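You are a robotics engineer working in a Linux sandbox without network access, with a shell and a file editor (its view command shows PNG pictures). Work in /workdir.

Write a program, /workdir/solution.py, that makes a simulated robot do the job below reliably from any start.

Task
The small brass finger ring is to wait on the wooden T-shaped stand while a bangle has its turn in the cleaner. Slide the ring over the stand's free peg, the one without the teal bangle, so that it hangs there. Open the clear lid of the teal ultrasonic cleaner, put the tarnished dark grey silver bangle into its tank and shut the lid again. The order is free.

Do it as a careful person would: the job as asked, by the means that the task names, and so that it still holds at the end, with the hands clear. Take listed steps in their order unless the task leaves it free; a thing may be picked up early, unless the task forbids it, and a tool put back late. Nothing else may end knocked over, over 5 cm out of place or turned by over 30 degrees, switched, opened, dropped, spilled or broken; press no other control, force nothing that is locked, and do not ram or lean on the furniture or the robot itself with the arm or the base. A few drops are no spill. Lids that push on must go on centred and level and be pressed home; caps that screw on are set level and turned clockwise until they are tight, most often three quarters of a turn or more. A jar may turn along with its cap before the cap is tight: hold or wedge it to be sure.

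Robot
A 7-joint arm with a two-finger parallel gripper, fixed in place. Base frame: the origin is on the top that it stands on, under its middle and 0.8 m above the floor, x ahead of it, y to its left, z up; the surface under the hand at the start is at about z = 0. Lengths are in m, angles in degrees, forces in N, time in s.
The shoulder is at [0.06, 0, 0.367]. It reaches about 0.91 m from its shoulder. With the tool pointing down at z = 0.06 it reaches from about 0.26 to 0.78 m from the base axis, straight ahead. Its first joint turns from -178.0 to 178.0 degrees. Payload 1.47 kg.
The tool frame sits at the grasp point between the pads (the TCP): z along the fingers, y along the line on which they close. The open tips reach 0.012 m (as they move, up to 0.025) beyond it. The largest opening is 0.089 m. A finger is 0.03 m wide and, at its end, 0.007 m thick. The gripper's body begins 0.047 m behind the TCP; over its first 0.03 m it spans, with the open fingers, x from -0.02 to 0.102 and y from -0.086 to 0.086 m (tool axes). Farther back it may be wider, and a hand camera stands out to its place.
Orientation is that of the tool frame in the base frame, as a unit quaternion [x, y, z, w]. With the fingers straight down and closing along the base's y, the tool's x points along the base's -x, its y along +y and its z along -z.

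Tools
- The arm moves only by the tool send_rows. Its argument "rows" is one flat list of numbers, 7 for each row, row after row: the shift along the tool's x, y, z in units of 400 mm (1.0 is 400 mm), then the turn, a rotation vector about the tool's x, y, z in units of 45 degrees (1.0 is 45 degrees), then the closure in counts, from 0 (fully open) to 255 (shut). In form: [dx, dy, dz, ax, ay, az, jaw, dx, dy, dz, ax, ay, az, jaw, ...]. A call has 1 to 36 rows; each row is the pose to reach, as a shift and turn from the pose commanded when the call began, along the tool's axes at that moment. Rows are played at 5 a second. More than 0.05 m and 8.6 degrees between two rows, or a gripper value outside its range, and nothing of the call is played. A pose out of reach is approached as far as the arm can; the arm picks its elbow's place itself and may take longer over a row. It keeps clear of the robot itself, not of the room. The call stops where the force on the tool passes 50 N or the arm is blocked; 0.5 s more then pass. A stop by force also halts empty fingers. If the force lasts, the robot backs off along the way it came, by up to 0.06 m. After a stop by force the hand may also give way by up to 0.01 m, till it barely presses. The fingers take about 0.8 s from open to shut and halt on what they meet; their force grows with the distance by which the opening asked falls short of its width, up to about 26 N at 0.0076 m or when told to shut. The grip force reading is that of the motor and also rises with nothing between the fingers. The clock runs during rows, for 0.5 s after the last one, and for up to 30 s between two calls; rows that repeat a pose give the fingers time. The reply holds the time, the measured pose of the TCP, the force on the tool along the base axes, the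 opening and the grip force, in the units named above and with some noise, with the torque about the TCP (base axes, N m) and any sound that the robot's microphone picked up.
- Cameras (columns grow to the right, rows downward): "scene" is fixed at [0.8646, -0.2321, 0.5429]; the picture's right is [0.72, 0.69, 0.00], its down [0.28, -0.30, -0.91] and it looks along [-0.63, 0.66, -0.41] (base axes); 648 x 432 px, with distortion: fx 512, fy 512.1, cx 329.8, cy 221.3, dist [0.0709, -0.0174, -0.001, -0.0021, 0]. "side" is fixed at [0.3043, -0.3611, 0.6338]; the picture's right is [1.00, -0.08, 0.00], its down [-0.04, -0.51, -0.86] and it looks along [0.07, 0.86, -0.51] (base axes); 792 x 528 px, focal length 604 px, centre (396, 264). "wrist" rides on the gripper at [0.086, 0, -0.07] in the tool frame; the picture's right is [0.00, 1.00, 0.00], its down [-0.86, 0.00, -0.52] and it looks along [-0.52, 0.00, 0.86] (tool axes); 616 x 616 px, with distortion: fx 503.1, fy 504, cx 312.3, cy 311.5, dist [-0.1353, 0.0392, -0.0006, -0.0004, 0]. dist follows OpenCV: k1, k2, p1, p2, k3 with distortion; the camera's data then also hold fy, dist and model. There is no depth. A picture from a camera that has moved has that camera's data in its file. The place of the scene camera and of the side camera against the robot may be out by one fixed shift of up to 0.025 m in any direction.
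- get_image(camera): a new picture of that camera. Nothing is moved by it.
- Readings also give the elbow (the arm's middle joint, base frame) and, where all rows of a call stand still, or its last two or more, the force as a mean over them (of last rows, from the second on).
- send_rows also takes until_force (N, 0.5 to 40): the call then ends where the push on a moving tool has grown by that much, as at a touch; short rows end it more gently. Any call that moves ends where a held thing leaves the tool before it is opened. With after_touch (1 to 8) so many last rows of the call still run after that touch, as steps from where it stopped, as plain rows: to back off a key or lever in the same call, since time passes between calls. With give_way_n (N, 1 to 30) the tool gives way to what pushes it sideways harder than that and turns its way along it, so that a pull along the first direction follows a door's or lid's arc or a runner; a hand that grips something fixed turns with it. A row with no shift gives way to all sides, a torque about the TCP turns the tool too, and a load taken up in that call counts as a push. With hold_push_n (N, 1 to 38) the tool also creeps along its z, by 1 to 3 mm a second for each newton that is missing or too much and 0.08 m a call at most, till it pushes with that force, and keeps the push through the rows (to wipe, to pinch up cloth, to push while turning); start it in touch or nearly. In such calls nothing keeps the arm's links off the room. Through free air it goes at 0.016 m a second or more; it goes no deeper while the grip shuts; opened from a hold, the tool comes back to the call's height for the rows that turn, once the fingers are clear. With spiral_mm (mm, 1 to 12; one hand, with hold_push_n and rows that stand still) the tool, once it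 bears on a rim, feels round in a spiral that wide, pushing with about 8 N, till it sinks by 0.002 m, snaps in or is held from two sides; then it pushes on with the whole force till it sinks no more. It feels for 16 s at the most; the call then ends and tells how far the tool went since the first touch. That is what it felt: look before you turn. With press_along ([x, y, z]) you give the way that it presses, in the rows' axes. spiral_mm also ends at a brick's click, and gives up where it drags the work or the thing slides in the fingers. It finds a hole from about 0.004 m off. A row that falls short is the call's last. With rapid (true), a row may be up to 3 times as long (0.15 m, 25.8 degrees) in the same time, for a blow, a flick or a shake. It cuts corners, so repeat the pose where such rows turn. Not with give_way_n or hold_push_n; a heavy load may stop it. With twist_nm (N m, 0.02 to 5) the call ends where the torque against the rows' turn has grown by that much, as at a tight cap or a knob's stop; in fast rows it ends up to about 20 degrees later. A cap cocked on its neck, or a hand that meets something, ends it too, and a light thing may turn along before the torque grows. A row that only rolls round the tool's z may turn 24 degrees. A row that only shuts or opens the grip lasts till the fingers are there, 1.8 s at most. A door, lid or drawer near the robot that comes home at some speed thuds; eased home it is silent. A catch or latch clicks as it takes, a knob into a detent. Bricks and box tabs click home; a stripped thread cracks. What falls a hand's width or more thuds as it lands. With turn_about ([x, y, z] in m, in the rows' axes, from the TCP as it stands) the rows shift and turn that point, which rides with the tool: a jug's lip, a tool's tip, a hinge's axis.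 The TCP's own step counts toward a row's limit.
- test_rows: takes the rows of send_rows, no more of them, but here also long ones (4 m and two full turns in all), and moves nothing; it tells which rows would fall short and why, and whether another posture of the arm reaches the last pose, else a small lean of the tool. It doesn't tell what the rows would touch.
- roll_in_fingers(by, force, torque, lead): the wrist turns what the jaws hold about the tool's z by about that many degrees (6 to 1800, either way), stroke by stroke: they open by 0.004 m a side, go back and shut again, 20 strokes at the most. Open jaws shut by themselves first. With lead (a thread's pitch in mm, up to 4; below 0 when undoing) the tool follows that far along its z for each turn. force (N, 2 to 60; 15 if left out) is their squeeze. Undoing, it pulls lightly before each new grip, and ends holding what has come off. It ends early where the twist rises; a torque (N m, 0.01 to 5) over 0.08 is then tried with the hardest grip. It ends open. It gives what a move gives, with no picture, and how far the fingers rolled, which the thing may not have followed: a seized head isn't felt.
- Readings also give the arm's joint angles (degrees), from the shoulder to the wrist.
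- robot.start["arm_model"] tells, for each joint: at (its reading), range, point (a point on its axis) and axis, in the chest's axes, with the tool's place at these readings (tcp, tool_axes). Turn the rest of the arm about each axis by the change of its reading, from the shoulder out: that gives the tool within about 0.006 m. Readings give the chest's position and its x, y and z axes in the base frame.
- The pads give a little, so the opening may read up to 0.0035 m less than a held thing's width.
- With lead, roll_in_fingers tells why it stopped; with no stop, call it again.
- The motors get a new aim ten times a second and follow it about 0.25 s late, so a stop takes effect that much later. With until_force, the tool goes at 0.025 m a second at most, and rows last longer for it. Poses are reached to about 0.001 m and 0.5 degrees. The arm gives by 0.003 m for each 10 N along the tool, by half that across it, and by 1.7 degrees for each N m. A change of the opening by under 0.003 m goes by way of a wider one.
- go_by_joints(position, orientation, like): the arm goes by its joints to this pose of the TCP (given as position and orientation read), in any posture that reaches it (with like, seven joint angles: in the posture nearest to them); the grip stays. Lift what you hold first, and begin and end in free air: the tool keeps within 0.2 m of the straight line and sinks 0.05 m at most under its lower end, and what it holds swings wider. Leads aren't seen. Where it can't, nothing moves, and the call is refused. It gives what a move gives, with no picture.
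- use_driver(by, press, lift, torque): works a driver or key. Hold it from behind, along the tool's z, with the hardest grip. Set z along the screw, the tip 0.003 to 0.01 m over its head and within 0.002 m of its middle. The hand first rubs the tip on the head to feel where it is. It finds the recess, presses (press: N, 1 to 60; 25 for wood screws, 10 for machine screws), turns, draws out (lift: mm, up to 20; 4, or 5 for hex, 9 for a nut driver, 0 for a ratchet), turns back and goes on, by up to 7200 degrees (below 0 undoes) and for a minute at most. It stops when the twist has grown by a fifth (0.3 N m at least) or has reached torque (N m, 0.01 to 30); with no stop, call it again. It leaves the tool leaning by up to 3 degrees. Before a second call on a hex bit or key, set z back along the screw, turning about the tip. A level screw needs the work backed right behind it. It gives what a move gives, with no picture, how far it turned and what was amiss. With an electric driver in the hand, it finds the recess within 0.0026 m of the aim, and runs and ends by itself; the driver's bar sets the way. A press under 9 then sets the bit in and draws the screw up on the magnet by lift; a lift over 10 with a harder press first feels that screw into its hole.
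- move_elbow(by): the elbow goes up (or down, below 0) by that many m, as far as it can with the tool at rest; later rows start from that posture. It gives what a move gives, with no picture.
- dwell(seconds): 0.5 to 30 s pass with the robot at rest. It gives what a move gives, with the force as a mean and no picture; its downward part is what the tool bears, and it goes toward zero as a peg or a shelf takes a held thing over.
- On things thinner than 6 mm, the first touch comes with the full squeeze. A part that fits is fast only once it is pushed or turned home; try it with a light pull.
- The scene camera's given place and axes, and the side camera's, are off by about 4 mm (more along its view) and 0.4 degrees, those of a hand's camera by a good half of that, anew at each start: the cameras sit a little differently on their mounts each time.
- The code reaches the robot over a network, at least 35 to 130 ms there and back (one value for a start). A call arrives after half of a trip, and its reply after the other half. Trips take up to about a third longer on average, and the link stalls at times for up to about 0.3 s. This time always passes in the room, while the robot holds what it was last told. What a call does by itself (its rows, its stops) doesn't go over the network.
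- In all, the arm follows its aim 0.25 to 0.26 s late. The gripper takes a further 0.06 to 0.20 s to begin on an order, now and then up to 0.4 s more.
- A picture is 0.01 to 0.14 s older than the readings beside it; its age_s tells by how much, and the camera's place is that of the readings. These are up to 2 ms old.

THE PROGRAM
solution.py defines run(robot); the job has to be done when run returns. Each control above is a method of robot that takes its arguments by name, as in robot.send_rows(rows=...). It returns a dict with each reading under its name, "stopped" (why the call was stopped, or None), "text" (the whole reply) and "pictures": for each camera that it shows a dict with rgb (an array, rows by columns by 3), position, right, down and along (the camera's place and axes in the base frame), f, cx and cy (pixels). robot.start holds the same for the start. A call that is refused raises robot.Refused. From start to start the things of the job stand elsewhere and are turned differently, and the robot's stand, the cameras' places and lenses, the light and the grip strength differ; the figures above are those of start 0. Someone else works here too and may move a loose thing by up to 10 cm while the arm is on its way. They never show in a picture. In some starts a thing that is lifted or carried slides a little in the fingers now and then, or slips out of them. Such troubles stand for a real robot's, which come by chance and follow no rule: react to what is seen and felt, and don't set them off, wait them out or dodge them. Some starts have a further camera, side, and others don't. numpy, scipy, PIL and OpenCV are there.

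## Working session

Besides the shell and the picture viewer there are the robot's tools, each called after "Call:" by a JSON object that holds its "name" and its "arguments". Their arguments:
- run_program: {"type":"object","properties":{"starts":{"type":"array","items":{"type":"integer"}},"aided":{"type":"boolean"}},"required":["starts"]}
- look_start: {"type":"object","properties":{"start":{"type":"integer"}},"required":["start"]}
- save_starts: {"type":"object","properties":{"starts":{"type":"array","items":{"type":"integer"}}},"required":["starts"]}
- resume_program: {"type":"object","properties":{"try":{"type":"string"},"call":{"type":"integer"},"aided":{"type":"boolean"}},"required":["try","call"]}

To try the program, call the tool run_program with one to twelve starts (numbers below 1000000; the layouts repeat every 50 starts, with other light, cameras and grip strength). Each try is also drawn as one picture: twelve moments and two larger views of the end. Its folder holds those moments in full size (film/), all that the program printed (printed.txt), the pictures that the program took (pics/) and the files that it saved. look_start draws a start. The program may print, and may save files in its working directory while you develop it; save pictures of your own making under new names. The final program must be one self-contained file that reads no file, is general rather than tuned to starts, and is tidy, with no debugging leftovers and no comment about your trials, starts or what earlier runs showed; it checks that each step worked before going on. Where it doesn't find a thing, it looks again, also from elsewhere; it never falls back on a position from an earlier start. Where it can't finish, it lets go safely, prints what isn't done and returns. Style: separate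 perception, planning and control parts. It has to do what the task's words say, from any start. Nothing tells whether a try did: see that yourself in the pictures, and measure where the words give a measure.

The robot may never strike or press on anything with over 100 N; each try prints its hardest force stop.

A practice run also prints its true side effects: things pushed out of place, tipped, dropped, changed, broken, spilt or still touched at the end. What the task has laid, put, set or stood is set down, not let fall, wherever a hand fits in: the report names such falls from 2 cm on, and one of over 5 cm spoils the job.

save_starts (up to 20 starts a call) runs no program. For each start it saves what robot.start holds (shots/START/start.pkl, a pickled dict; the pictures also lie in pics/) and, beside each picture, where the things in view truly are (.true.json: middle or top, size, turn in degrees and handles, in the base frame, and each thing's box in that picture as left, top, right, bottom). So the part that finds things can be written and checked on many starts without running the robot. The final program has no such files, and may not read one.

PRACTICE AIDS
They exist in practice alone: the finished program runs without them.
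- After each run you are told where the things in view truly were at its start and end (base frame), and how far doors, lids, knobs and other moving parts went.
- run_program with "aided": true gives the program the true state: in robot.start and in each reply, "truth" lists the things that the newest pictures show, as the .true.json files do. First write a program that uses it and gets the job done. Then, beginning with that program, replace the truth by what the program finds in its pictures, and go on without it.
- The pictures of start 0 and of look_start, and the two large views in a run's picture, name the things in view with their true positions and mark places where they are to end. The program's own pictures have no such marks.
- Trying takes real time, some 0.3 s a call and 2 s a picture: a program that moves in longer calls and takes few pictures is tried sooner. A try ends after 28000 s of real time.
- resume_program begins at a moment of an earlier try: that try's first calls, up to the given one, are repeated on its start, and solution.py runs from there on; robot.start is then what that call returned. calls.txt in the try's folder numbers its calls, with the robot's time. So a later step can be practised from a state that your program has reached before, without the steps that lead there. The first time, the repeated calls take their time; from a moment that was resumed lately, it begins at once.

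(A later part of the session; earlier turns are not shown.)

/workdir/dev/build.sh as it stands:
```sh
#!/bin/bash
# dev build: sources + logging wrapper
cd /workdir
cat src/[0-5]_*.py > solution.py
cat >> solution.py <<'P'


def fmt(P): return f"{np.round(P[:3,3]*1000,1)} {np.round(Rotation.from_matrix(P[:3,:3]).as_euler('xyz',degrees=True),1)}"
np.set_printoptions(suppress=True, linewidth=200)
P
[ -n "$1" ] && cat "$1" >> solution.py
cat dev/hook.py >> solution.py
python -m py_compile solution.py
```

```bash
cd /workdir && cat src/5_task.py
```

```text
# ---------------------------------------------------------------------------------- task

class Job:
    """The steps of the job. A step raises Trouble where it cannot go on."""

    def __init__(self, robot):
        self.robot, self.arm, self.world = robot, Arm(robot), World()
        self.kinematics = Kinematics(robot.start)
        self.mount = inverse(self.arm.pose) @ camera_pose(robot.start['pictures']['wrist'])
        self.planner = Planner(self.kinematics, self.world, self.mount)
        self.held = None
        self.failed_grasps = []
        self.overviews, self.views = [], collections.deque(maxlen=20)

    # Getting about and looking

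    def look(self):
        picture = self.arm.picture()
        self.views.append(View(picture, self.arm.pose, self.mount, self.arm.gap))
        return self.views[-1]

    def get_clear(self):
        """Leaves any tight place and rises above everything low on the bench."""
        arm = self.arm
        arm.back_out()
        if lowest(arm.aim, arm.span) < TRAVEL_HEIGHT - 0.02:
            arm.move(at_height(arm.aim, arm.span, TRAVEL_HEIGHT), step=0.03)

    def travel(self, options):
        """Goes to the first of the (pose, posture) options that has a clear route."""
        self.get_clear()
        for pose, posture in options:
            route = self.planner.route(self.arm.posture, posture, self.arm.span)
            if route is None:
                continue
            print('    travel', fmt(pose), posture.round(), 'legs', len(route))  # DEV
            try:
                for via in route[:-1]:
                    self.arm.swing(self.kinematics.chain(via)[2], via)
                return self.arm.swing(pose, posture)
            except self.robot.Refused:
                continue
        raise Trouble('there is no clear way to where the hand has to go')

    def go_to(self, *choices):
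        self.travel(self.planner.ranked(choices, self.arm.posture, self.arm.span))

    def go_above(self, pose, gap):
        postures = self.planner.descent(pose, gap) or []
        self.travel([(drawn_back(pose, gap, TRAVEL_HEIGHT), posture) for posture in postures[1:]])

    def free_hand(self):
        """Gets clear and, unless they hold something, opens the fingers out of the camera's way."""
        self.get_clear()
        if self.held is None and self.arm.opening < WIDE_OPEN:
            self.arm.grip(WIDE_OPEN)

    def look_at(self, target, distance, direction=(0, 0, 1), unlike=None):
        self.free_hand()
        self.go_to(*self.planner.viewpoints(target, distance, direction, unlike))
        return self.look()

    def survey(self):
        """Yields one high view of the bench after another."""
        for pose in self.planner.survey_poses(self.arm.pose):
            self.free_hand()
            if self.guarded(self.go_to, (pose, 0)) is not False:
                yield self.look()

    def calibrate(self):
        for _ in self.survey():
            mount, support = calibrate_mount([self.views.pop()], self.mount)
            print('mount', fmt(inverse(self.mount) @ mount), support)  # DEV
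            if support > 0.55:
                self.mount = self.planner.mount = mount
                return
        raise Trouble('the fingers do not show in the hand camera')

    def find_fixtures(self):
        """Looks over the bench until cleaner and stand are found, noting hoops on the way."""
        views = []
        for view in self.survey():
            views.append(view)
            for hoop, sightings in self.world.sightings.items():
                sightings += hoops_on_table(view, hoop, view.pose[:2, 3], 0.45)
            if len(views) > 1:
                cleaner, stand = find_cleaner(views), find_stand(views)
                if cleaner is not None and stand is not None:
                    self.world.cleaner, self.world.stand, self.overviews = cleaner, stand, views
                    return
        raise Trouble('the cleaner or the stand is not in sight')

    def look_at_cleaner(self, slant=0.3):
        """A near view of the cleaner, by which its pose is brought up to date."""
        for _ in range(2):
            cleaner = self.world.cleaner
            view = self.look_at(apply(cleaner, [0, -0.1 * slant, 0.1]), 0.24, cleaner[:3, :3] @ [0, -slant, 1])
            fit = refit_cleaner([view], cleaner)
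            print('  cleaner', fmt(fit.pose), 'support %.2f' % fit.support, fit.count)  # DEV
            if fit.support > 0.55:
                self.world.cleaner = fit.pose
                return view
            self.find_fixtures()
        raise Trouble('the cleaner does not show clearly')

    def look_at_stand(self):
        """A view of both pegs from the front, by which the stand's pose is brought up to date."""
        for _ in range(2):
            self.free_hand()
            self.go_to((at_stand(self.world.stand, 0, -0.13, 0.26, roll=-90), 0))
            view = self.look()
            fit = refit_stand([view], self.world.stand)
            print('  stand', fmt(fit.pose), 'support %.2f' % fit.support, fit.count)  # DEV
            if fit.support > 0.55:
                self.world.stand, self.world.free_peg = fit.pose, free_peg(view, fit.pose)
                return view
            self.find_fixtures()
        raise Trouble('the stand does not show clearly')

    # Taking and setting down

    def leads(self, hoop):
        """Where to look for a hoop: where it was seen, where high views show it, and round about."""
        sightings = self.world.sightings[hoop][:3]
        yield from sightings
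        for view in self.survey():
            yield from hoops_on_table(view, hoop, view.pose[:2, 3], 0.45)
        for last in sightings[:1]:
            yield from (shift(*0.15 * spoke) @ last for spoke in circle(6))

    def inspect(self, hoop, lead):
        """Two near views of a spot from different sides, and the hoop's place if they show it."""
        above = self.look_at(lead[:3, 3], 0.3)
        spot = next(iter(hoops_lying(above, hoop, lead[:3, 3], self.world)), lead)[:3, 3]
        aside = self.look_at(spot, 0.3, self.world.cleaner[:3, :3] @ [0, -0.5, 1], unlike=above)
        return [above, aside], place_of([above, aside], hoop, spot, self.world)

    def locate(self, hoop):
        """The hoop's place, confirmed from close by, and the free space round it."""
        for lead in self.leads(hoop):
            views, place = self.guarded(self.inspect, hoop, lead) or (None, None)
            if place is not None:
                self.world.sightings[hoop] = [place]
                return place, FreeSpace(views, hoop, place)
        raise Trouble(f'the {hoop.name} is not in sight')

    def grasp(self, hoop, place, grasp):
        """Comes down on the hoop, looking again on the way, closes on it and lifts it a little."""
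        arm = self.arm
        self.go_above(tool_at(place, grasp), grasp.opening)
        arm.grip(grasp.opening)
        arm.mark()
        for back in (0.05, 0.01):
            if arm.feel(tool_at(place, grasp) @ shift(z=-back), force=5):
                raise Trouble(f'the hand met something above the {hoop.name}')
            place = place_again(self.look(), hoop, place)
        pose = tool_at(place, grasp)
        arm.trim(pose @ shift(z=-0.01))
        growth = fingertip(grasp.width) - fingertip(grasp.opening)
        arm.feel(pose @ shift(z=growth + 0.004), force=3, step=0.002)
        print('    touch', (1000 * (inverse(pose) @ arm.pose)[:3, 3]).round(1), 'growth %.4f' % growth)  # DEV
        if (arm.pose - pose @ shift(z=growth))[2, 3] > 0.0026:
            raise Trouble(f'the fingertips landed on something beside the {hoop.name}')
        if growth > 0.0015:
            arm.move(arm.pose @ shift(z=0.0012 - growth))
        arm.grip(max(grasp.width - SQUEEZE, 0))
        print('    gripped', arm.gap, arm.squeeze, (1000 * (inverse(pose) @ arm.pose)[:3, 3]).round(1))  # DEV
        if not self.holds(grasp, slack=0.0017):
            arm.grip(grasp.opening)
            raise Trouble(f'the fingers missed the {hoop.name}')
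        self.held = hoop, grasp._replace(hold=shift(z=-(inverse(pose) @ arm.pose)[2, 3]) @ grasp.hold)
        arm.move(drawn_back(pose, grasp.width, CARRY_HEIGHT), step=0.01)
        arm.trail.clear()
        self.check_hold()

    def holds(self, grasp, slack=0.003):
        return abs(self.arm.gap - grasp.width) < slack and self.arm.squeeze > 3

    def check_hold(self):
        """Notes a hoop that has left the fingers as lying under them."""
        if self.held is not None and not self.holds(self.held[1]):
            hoop, self.held = self.held[0], None
            self.world.sightings[hoop] = [shift(*apply(self.arm.pose, [0, 0, 0.04])[:2])]
            raise Trouble(f'the {hoop.name} slipped out of the fingers')

    def carry_beneath(self, pose):
        """Takes a hoop that is held low to beneath a pose, if a way over bare table is known; tells whether it is."""
        arm, (hoop, grasp) = self.arm, self.held
        low = lowest(arm.aim, grasp.width) < TRAVEL_HEIGHT - 0.03
        space = FreeSpace([*self.overviews, *self.views], hoop, self.world.sightings[hoop][0])
        path = low and self.planner.low_path(arm.aim, arm.posture, pose, hoop, grasp, space)
        if path:
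            arm.move(*path, step=0.04)
        return bool(path)

    def bring(self, place):
        """Takes the held hoop to a place, or to beneath it where it can be carried low."""
        grasp = self.held[1]
        pose = place @ inverse(grasp.hold)
        if not self.carry_beneath(pose):
            self.go_to((at_height(pose, grasp.width, TRAVEL_HEIGHT), 0))

    def lower_and_release(self):
        """Goes straight down until the held hoop or the fingertips rest on something, and opens the fingers."""
        arm, (hoop, grasp) = self.arm, self.held
        arm.back_out()
        arm.mark()
        arm.feel(at_height(arm.aim, grasp.width, -0.008), force=3)
        arm.grip(grasp.opening)
        self.held = None
        self.world.sightings[hoop] = [shift(*(arm.pose @ grasp.hold)[:3, 3])]

    def lay_down(self):
        """Sets the held hoop down on a bare place that is easy to reach."""
        arm, (hoop, grasp) = self.arm, self.held
        arm.back_out()
        pose = self.planner.handy_spot(hoop, grasp, arm.aim, FreeSpace([*self.overviews, *self.views]))
        if not self.carry_beneath(pose):
            self.go_to((at_height(pose, grasp.width, TRAVEL_HEIGHT), 0))
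            arm.move(at_height(pose, grasp.width, CARRY_HEIGHT))
        self.lower_and_release()

    def drag_out(self, hoop, place, space):
        """Sets a fingertip into a hoop that cannot be grasped, and draws it towards the open."""
        arm, (pose, slide) = self.arm, self.planner.drag(hoop, place, space)
        arm.grip(0)
        self.go_above(pose, 0)
        arm.mark()
        if arm.feel(pose @ shift(z=-0.012), force=4):
            raise Trouble(f'the hand met something above the {hoop.name}')
        arm.trim(pose @ shift(z=-0.012))
        arm.feel(shift(z=0.003) @ pose, shift(z=-0.004) @ pose, force=2, step=0.002)
        print('    drag touch', (1000 * (arm.pose - pose)[:3, 3]).round(1))  # DEV
        arm.trail.append(shift(z=0.006) @ arm.pose @ shift(z=-0.012))
        arm.feel(shift(*slide) @ arm.pose, force=8)
        arm.move(shift(z=0.01) @ arm.pose, step=0.004)
        self.world.sightings[hoop] = [shift(*slide) @ place]

    def pick(self, hoop, goal):
        """Ends with the hoop held level across its middle; an awkward one is first moved elsewhere."""
        for _ in range(5):
            place, space = self.locate(hoop)
            grasp = self.planner.grasp(hoop, place, goal, space, self.failed_grasps)
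            if grasp is None:
                self.drag_out(hoop, place, space)
                continue
            try:
                self.grasp(hoop, place, grasp)
            finally:
                self.failed_grasps += [] if self.held else [(place, grasp)]
            if grasp.square:
                return
            self.lay_down()
        raise Trouble(f'the {hoop.name} cannot be taken level')

    # The lid

    def swing_lid(self, end):
        """Cages the lid's tab between the fingers and leads it to an angle."""
        arm, world = self.arm, self.world
        swing, start = self.planner.lid_swing(), world.lid
        self.free_hand()
        arm.grip(swing.OPENING)
        self.go_to((swing.clear_of(start), 0))
        arm.mark()
        arm.move(swing.at(start, 0.04))
        arm.trim(swing.at(start, 0.04))
        arm.mark()
        if arm.feel(swing.at(start), force=6):
            raise Trouble('the fingers met something beside the tab')
        arm.trim(swing.at(start))
        arm.grip(swing.CAGE)
        try:
            arm.move(*swing.arc(start, end))
            if end > start:
                arm.grip(0)
                if arm.gap < 0.002:
                    raise Trouble('the tab has not come along')
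        finally:
            world.lid = swing.angle_of(arm.pose)
            print('    lid at %.1f' % world.lid, arm.posture, (1000 * (arm.pose - arm.aim)[:3, 3]).round(1))  # DEV
            arm.trail = [swing.clear_of(world.lid), swing.at(world.lid, 0.04)]
            arm.grip(swing.OPENING)

    def open_lid(self):
        self.look_at_cleaner()
        self.swing_lid(LID_OPEN)

    def shut_lid(self):
        self.swing_lid(0)

    def lid_is_shut(self):
        shut = lid_is_shut(self.look_at_cleaner(), self.world.cleaner)
        if shut:
            self.world.lid = 0.0
        return shut

    def lid_is_open(self):
        return not self.lid_is_shut() and self.world.lid > LID_OPEN - 6

    # The bangle

    def load_bangle(self):
        arm, cleaner = self.arm, self.world.cleaner
        floor, before = TANK_FLOOR + BANGLE.wire, at_cleaner(cleaner, 0, -0.145, OVER_RIM)
        self.pick(BANGLE, before)
        self.bring(before)
        over_panel, over_tank, in_tank, on_floor = [at_cleaner(cleaner, 0, y, z) @ inverse(self.held[1].hold) for y, z in
                                                    ((-0.12, OVER_RIM), (0, OVER_RIM), (0, floor + 0.015), (0, floor))]
        arm.move(over_panel, over_tank, in_tank, step=0.03)
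        arm.feel(shift(z=-0.008) @ on_floor, force=4)
        print('    tank touch %.4f' % (arm.pose - on_floor)[2, 3])  # DEV
        self.check_hold()
        if (arm.pose - on_floor)[2, 3] > 0.012:
            raise Trouble('the bangle did not reach the floor of the tank')
        arm.grip(0.076)
        self.held = None

    def bangle_is_loaded(self):
        return bangle_in_tank(self.look_at_cleaner(slant=0), self.world.cleaner)

    # The ring

    def take_ring_deeply(self):
        """Takes the ring and rests it on the tank's rim, for a deeper hold than the table allows."""
        arm, cleaner = self.arm, self.world.cleaner
        side = np.sign(apply(inverse(cleaner), self.world.stand[:3, 3])[0])
        x, y, z = RIM_SPOT + [0, 0, RING.wire]
        before, *way, rest = [at_cleaner(cleaner, side * (x + out), y - ahead, height) for out, ahead, height in
                              ((0.075, 0.028, OVER_RIM), (0.04, 0.005, OVER_RIM), (0, 0, OVER_RIM - 0.004), (0, 0, z))]
        self.pick(RING, before)
        self.bring(before)
        grasp = self.held[1]
        *way, resting = [pose @ inverse(grasp.hold) for pose in (*way, rest)]
        self.guarded(arm.move, *way, shift(z=0.0015) @ resting, step=0.025)
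        if separation(arm.pose, resting)[0] > 0.008:
            raise Trouble('the ring has not got to the rim')
        arm.feel(shift(z=-0.004 * self.holds(grasp)) @ resting, force=2, step=0.003)
        print('    rim touch', (1000 * (arm.pose - resting)[:3, 3]).round(1), arm.gap, arm.squeeze)  # DEV
        arm.grip(RING.width + 0.004)
        arm.feel(*[rest @ shift(z=depth - fingertip(RING.width)) for depth in (0, DEEP_HOLD)], force=4)
        arm.grip(RING.width - SQUEEZE)
        self.held = RING, grasp._replace(hold=shift(*apply(inverse(arm.pose), rest[:3, 3])))
        arm.move(at_height(arm.aim, RING.width, OVER_RIM), step=0.01)
        self.check_hold()

    def thread_ring(self, front):
        """Leads the held ring along the free peg; tells whether it then shows round the peg."""
        arm, world, peg = self.arm, self.world, self.world.free_peg
        near = self.look()
        fit, hold = refit_stand([front, near], world.stand), self.ring_in_hand(near)
        print('  stand', fmt(fit.pose), 'tip', (apply(fit.pose, PEG[2] + [peg, 0, 0]) * 1000).round(1), 'support %.2f' % fit.support, fit.count)  # DEV
        if fit.support < 0.55:
            raise Trouble('the stand is no longer where it was seen')
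        world.stand = fit.pose
        for y, z in THREADING:
            pose = at_stand(world.stand, peg, y, z) @ shift(*-hold)
            arm.mark()
            arm.move(pose, step=max(0.003, separation(arm.aim, pose)[0] / 4))
            arm.trim(pose, 0.0015)
        view = self.look()
        fit = refit_stand([view], world.stand)
        x, y, z = apply(inverse(fit.pose) @ view.tool, self.ring_in_hand(view)) - [peg, 0, PEG[0, 2]]
        print('  ring on peg', (np.array([x, y, z]) * 1000).round(1), 'support %.2f' % fit.support, fit.count)  # DEV
        return fit.support > 0.4 and np.hypot(x, z) < RING.radius - RING.wire and y > PEG[1, 1]

    def ring_in_hand(self, view):
        """The middle of the held ring in the tool frame."""
        self.check_hold()
        hold = held_pose(view, RING, self.held[1].hold)
        if hold is None:
            raise Trouble('the ring does not show between the fingers')
        return hold[:3, 3]

    def hang_ring(self):
        arm, world = self.arm, self.world
        front = self.look_at_stand()
        self.take_ring_deeply()
        before = at_stand(world.stand, world.free_peg, -0.085, 0.228) @ inverse(self.held[1].hold)
        if self.planner.is_straight(arm.aim, before, arm.posture, arm.span):
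            arm.move(before)
        else:
            self.go_to((before, 0))
        for _ in range(3):
            if self.guarded(self.thread_ring, front):
                arm.grip(RING.width + 0.008)
                self.held = None
                return
            arm.back_out()
            self.check_hold()
            if self.held is None:
                break
        raise Trouble('the ring has not gone over the peg')

    def ring_hangs(self):
        return ring_on_peg(self.look_at_stand(), self.world.stand, self.world.free_peg)

    # The whole job

    def guarded(self, action, *arguments, **options):
        """Gives an action's result, or False after reporting its trouble."""
        try:
            return action(*arguments, **options)
        except (Trouble, self.robot.Refused) as trouble:
            print(f'{action.__name__}: {trouble}')
            return False

    def empty_hand(self):
        """Sets down whatever is still in the fingers; tells whether they are empty."""
        for way in (self.lay_down, self.lay_down, self.lower_and_release):
            self.guarded(self.check_hold)
            if self.held is not None:
                self.guarded(way)
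        return self.held is None

    def achieve(self, action, check, tries):
        """Repeats an action, each time from an empty hand, until its check confirms the result."""
        print('==', action.__name__)  # DEV
        for _ in range(tries):
            if self.empty_hand():
                self.guarded(action)
            if self.empty_hand() and self.guarded(check):
                return True
        return False

    def get_bearings(self):
        self.calibrate()
        self.find_fixtures()

    def knows_bench(self):
        return self.world.cleaner is not None

    def perform(self):
        """Does the job and gives what is left undone."""
        todo = {RING: (self.hang_ring, self.ring_hangs, 'hanging the ring on the stand'),
                BANGLE: (self.load_bangle, self.bangle_is_loaded, 'putting the bangle into the tank')}
        shut = True
        for second_round in (False, True) if self.achieve(self.get_bearings, self.knows_bench, 2) else ():
            for hoop in todo if second_round else ():
                self.guarded(self.pick, hoop, self.arm.aim)  # with the lid out of the way, more places are in reach
                self.empty_hand()
            if todo and self.achieve(self.open_lid, self.lid_is_open, 3):
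                todo = {hoop: part for hoop, part in todo.items() if not self.achieve(*part[:2], 6)}
            shut = self.world.lid == 0 or self.achieve(self.shut_lid, self.lid_is_shut, 3)
        self.guarded(self.free_hand)
        return [part[2] for part in todo.values()] + ['shutting the lid'] * (not shut)


def run(robot):
    undone = Job(robot).perform()
    print('Not done: ' + ', '.join(undone) if undone else 'The job is done.')
```

```bash
cd /workdir && dev/build.sh && cp -r src src_v4
```

```text
(no output)
```

Call:
{"name": "run_program", "arguments": {"starts": [25,1]}}

```text
start 25: the program ran to its end; ended at 273 s after 151 calls; force stops 0; side effects: none; picture: runs/029_start25/film.png
truly, at the start (base frame, m): grimy brass ring middle [0.656, 0.22, 0.002], turned -113.0 degrees; right peg of the stand top [0.497, 0.43, 0.215], turned 0.0 degrees; cleaner's lid middle [0.61, 0.358, 0.095], turned to -0.0 degrees (shut 0.0, open 100.0); grimy silver bangle middle [0.618, 0.005, 0.002], turned 35.0 degrees; cleaner's tank top [0.61, 0.36, 0.035], turned 0.0 degrees; findings dish middle [0.39, 0.16, 0.014], turned 0.0 degrees; ear wire middle [0.461, 0.125, 0.001], turned 64.0 degrees; small glass bead middle [0.336, 0.166, 0.002], turned 168.0 degrees; small wooden bead middle [0.319, 0.152, 0.002], turned -113.0 degrees; small wooden bead middle [0.317, 0.167, 0.002], turned 80.0 degrees; ear wire middle [0.291, 0.147, 0.001], turned 98.0 degrees; silver thread spool middle [0.259, 0.187, 0.012], turned -178.0 degrees; small wooden bead middle [0.356, 0.227, 0.002], turned 155.0 degrees; enamelled bangle middle [0.393, 0.444, 0.191], turned 0.0 degrees; ear wire middle [0.335, 0.227, 0.001], turned -140.0 degrees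; wire hoop middle [0.296, 0.214, 0.0], turned 138.0 degrees
truly, at the end (base frame, m): grimy brass ring middle [0.497, 0.427, 0.208], turned -173.0 degrees; right peg of the stand top [0.497, 0.43, 0.215], turned 0.0 degrees; cleaner's lid middle [0.61, 0.358, 0.095], turned to -0.0 degrees (shut 0.0, open 100.0); grimy silver bangle middle [0.611, 0.36, 0.038], turned 50.0 degrees; cleaner's tank top [0.61, 0.36, 0.035], turned 0.0 degrees; ultrasonic cleaner middle [0.61, 0.341, 0.046], turned 0.0 degrees; cleaner's time key middle [0.57, 0.28, 0.035], slid to -0.0 (shut 0.0, open 0.002); cleaner's start key middle [0.65, 0.28, 0.035], slid to -0.0 (shut 0.0, open 0.002); enamelled bangle middle [0.393, 0.444, 0.191], turned 0.0 degrees; display stand middle [0.443, 0.44, 0.114], turned 0.0 degrees; UV lamp middle [0.825, 0.38, 0.036], turned 0.0 degrees; ultrasonic cleaner cord middle [0.612, 0.519, 0.011]; UV lamp's start key middle [0.865, 0.35, 0.073], slid to -0.0 (shut 0.0, open 0.002); ultrasonic cleaner plug middle [0.62, 0.598, 0.08], turned 0.0 degrees; UV lamp's drawer middle [0.825, 0.355, 0.018], slid to 0.0 (shut 0.0, open 0.085); resin bezel pendant middle [0.76, 0.163, 0.002], turned 0.0 degrees
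truly, parts that move: cleaner's lid turns from 0 (shut) to 100 (open) degrees: -0 at the start, -0 to 98.8 on the way, -0 at the end; cleaner's time key slides from 0 (shut) to 2 (open) mm: -0 at the start, -0 to -0 on the way, -0 at the end; earring hook turns from -100 (shut) to 100 (open) degrees: -0 at the start, -0 to -0 on the way, -0 at the end; cleaner's start key slides from 0 (shut) to 2 (open) mm: -0 at the start, -0 to -0 on the way, -0 at the end; UV lamp's start key slides from 0 (shut) to 2 (open) mm: -0 at the start, -0 to -0 on the way, -0 at the end; UV lamp's drawer slides from 0 (shut) to 85 (open) mm: 0 at the start, 0 to 0 on the way, 0 at the end
The job is done.

start 1: the program ran to its end; ended at 257 s after 141 calls; force stops 0; side effects: none; picture: runs/029_start1/film.png
truly, at the start (base frame, m): grimy brass ring middle [0.545, 0.119, 0.002], turned -71.0 degrees; right peg of the stand top [0.447, 0.43, 0.215], turned 0.0 degrees; cleaner's lid middle [0.56, 0.358, 0.095], turned to -0.0 degrees (shut 0.0, open 100.0); grimy silver bangle middle [0.661, 0.091, 0.002], turned 91.0 degrees; cleaner's tank top [0.56, 0.36, 0.035], turned 0.0 degrees; enamelled bangle middle [0.343, 0.444, 0.191], turned 0.0 degrees; engraved barrel bead middle [0.136, 0.339, 0.005], turned 99.0 degrees; large crystal bead middle [0.07, 0.33, 0.005], turned 140.0 degrees; large crystal bead middle [0.066, 0.341, 0.005], turned 0.0 degrees; zigzag tube bead middle [0.131, 0.316, 0.005], turned 60.0 degrees; zigzag tube bead middle [0.133, 0.325, 0.004], turned 71.0 degrees; large crystal bead middle [0.06, 0.331, 0.005], turned 70.0 degrees; striped glass pendant middle [0.089, 0.322, 0.004], turned 8.0 degrees; twisted glass bead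 middle [0.098, 0.299, 0.005], turned 162.0 degrees; small crystal bead middle [0.084, 0.358, 0.003], turned -109.0 degrees; small wooden bead middle [0.092, 0.347, 0.002], turned 0.0 degrees
truly, at the end (base frame, m): grimy brass ring middle [0.448, 0.427, 0.208], turned -2.0 degrees; right peg of the stand top [0.448, 0.43, 0.215], turned 0.0 degrees; cleaner's lid middle [0.56, 0.358, 0.095], turned to -0.0 degrees (shut 0.0, open 100.0); grimy silver bangle middle [0.557, 0.362, 0.038], turned 94.0 degrees; cleaner's tank top [0.56, 0.36, 0.035], turned 0.0 degrees; ultrasonic cleaner middle [0.56, 0.341, 0.046], turned 0.0 degrees; cleaner's time key middle [0.52, 0.28, 0.035], slid to -0.0 (shut 0.0, open 0.002); cleaner's start key middle [0.6, 0.28, 0.035], slid to -0.0 (shut 0.0, open 0.002); enamelled bangle middle [0.343, 0.444, 0.191], turned 0.0 degrees; display stand middle [0.393, 0.44, 0.114], turned 0.0 degrees; UV lamp middle [0.775, 0.38, 0.036], turned 0.0 degrees; ultrasonic cleaner cord middle [0.562, 0.519, 0.011]; UV lamp's start key middle [0.815, 0.35, 0.073], slid to -0.0 (shut 0.0, open 0.002); ultrasonic cleaner plug middle [0.57, 0.598, 0.08], turned 0.0 degrees; UV lamp's drawer middle [0.775, 0.355, 0.018], slid to 0.0 (shut 0.0, open 0.085); resin bezel pendant middle [0.71, 0.163, 0.002], turned 0.0 degrees
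truly, parts that move: cleaner's lid turns from 0 (shut) to 100 (open) degrees: -0 at the start, -0 to 98.2 on the way, -0 at the end; threaded glass bead turns from -152 (shut) to 168 (open) degrees: -0 at the start, -0 to -0 on the way, -0 at the end; cleaner's time key slides from 0 (shut) to 2 (open) mm: -0 at the start, -0 to -0 on the way, -0 at the end; earring hook turns from -100 (shut) to 100 (open) degrees: -0 at the start, -0 to -0 on the way, -0 at the end; cleaner's start key slides from 0 (shut) to 2 (open) mm: -0 at the start, -0 to -0 on the way, -0 at the end; UV lamp's start key slides from 0 (shut) to 2 (open) mm: -0 at the start, -0 to -0 on the way, -0 at the end; UV lamp's drawer slides from 0 (shut) to 85 (open) mm: 0 at the start, 0 to 0 on the way, 0 at the end; polisher's switch turns from -10 (shut) to 10 (open) degrees: -10 at the start, -10 to -10 on the way, -10 at the end
load_bangle: stopped in row 11: the held thing left the tool; the commanded pose is now the measured one
check_hold: the bangle slipped out of the fingers
The job is done.
```

```bash
cd /workdir && ls runs | tail -5 && diff -r src src_v4 && echo same && tail -40 runs/029_start1/dev.txt
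```

```text
028_start3
028_start8
028_start9
029_start1
029_start25
same
      trim [ 0.  -0.1  0. ] 0.4
      trim [-0.2 -0.9  0.1] 0.4
      trim [ 0.4 -0.8  0.1] 0.4
      trim [ 0.3 -0.8  0. ] 0.4
    held ring [-0.4  0.1 10.6] [0.7 0.9 0. ] support 0.76 76 gap 0.0234
  ring on peg [  0.5 -16.9  -4. ] support 0.90 387
    travel [396.6 310.1 261.4] [-175.6  -70.1   85.7] [  18.    3.    0.  146.   95.   64. -145.] legs 3
  stand [389.6 440.8   1. ] [-0.   1.5  0.1] support 0.91 467
    teal 0.96 0.00
    hanging [ 52.6 -12.4 206.9] [91.6  0.  -1.3] support 0.69 96
== load_bangle
    travel [639.3  60.9 201.3] [-179.9  -31.1   53.8] [ -3.  22.   4. 116.  48.  31. -93.] legs 1
    bangle [0.6605 0.0913 0.002 ] strength 0.56 support 0.93 96 [0.032 0.014] mismatch 0.54
    travel [671.4   8.2 186.6] [-179.9    3.9  -81.3] [-0. 36. -0. 90.  5. 54. 78.] legs 3
    bangle [0.6605 0.0913 0.002 ] strength 0.53 support 0.93 96 [0.032 0.014] mismatch 0.54
    bangle [0.6617 0.0919 0.002 ] strength 0.65 support 0.79 96 [0.035 0.015] mismatch 0.62
    reach (255, 0, 0.08, 0.068, True) cost 0.10
    travel [660.5  91.3 155.5] [-180.    0. -105.] [ 10.  38.  -1.  93.   1.  49. 113.] legs 1
    bangle [0.6612 0.0913 0.002 ] strength 0.82 support 0.88 96 [0.039 0.018] mismatch 0.76
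    bangle [0.6612 0.0911 0.002 ] strength 0.84 support 0.91 96 [0.034 0.018] mismatch 0.68
      trim [ 0.2  0.3 -0.1] 0.25
    touch [-0.6 -0.6  3.5] growth 0.0036
    gripped 0.0674 13.3 [ 0.5 -1.  -0.6]
      low 0 (0.1, 0.9) 5 room 0.012 doubt 0
   [stop] 114 send_rows stopped in row 11: the held thing left the tool; the commanded pose is now the measured one
load_bangle: stopped in row 11: the held thing left the tool; the commanded pose is now the measured one
check_hold: the bangle slipped out of the fingers
    travel [531.7 336.9 239. ] [-179.9  -31.1   35.7] [ 35.  14.   0. 130.   1.   6.  -1.] legs 4
  cleaner [559.3 360.5  -0.4] [0.  0.  0.1] support 0.85 325
    tank [(0.3199999928474426, array([-3.,  1.,  0.]))]
== shut_lid
    swings [(0, 15, 0.15), (0, 25, 0.169)]
    travel [552.7 452.9 298.9] [171.8 -14.9   2.2] [ 49.  38.  -2.  70. -16.  68.  52.] legs 2
      trim [-0.2  0.1  0.1] 0.15
      trim [ 0.5  0.5 -0.2] 0.15
    lid at 0.0 [-33.5  68.1  45.2 105.5  56.3  46.8 -58.1] [-0.6 -0.6  0.1]
    travel [556.2 323.4 243.5] [-179.9  -13.1 -101.5] [ 38.  36.  -2.  79.  -8.  75. 140.] legs 4
  cleaner [560.5 360.2  -0.3] [ 0. -0.  0.] support 0.84 318
    tab [-0.1 -0.2 -0.2] [ 0. -0.  0.] support 0.66 58 contrast 2.44
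The job is done.
```

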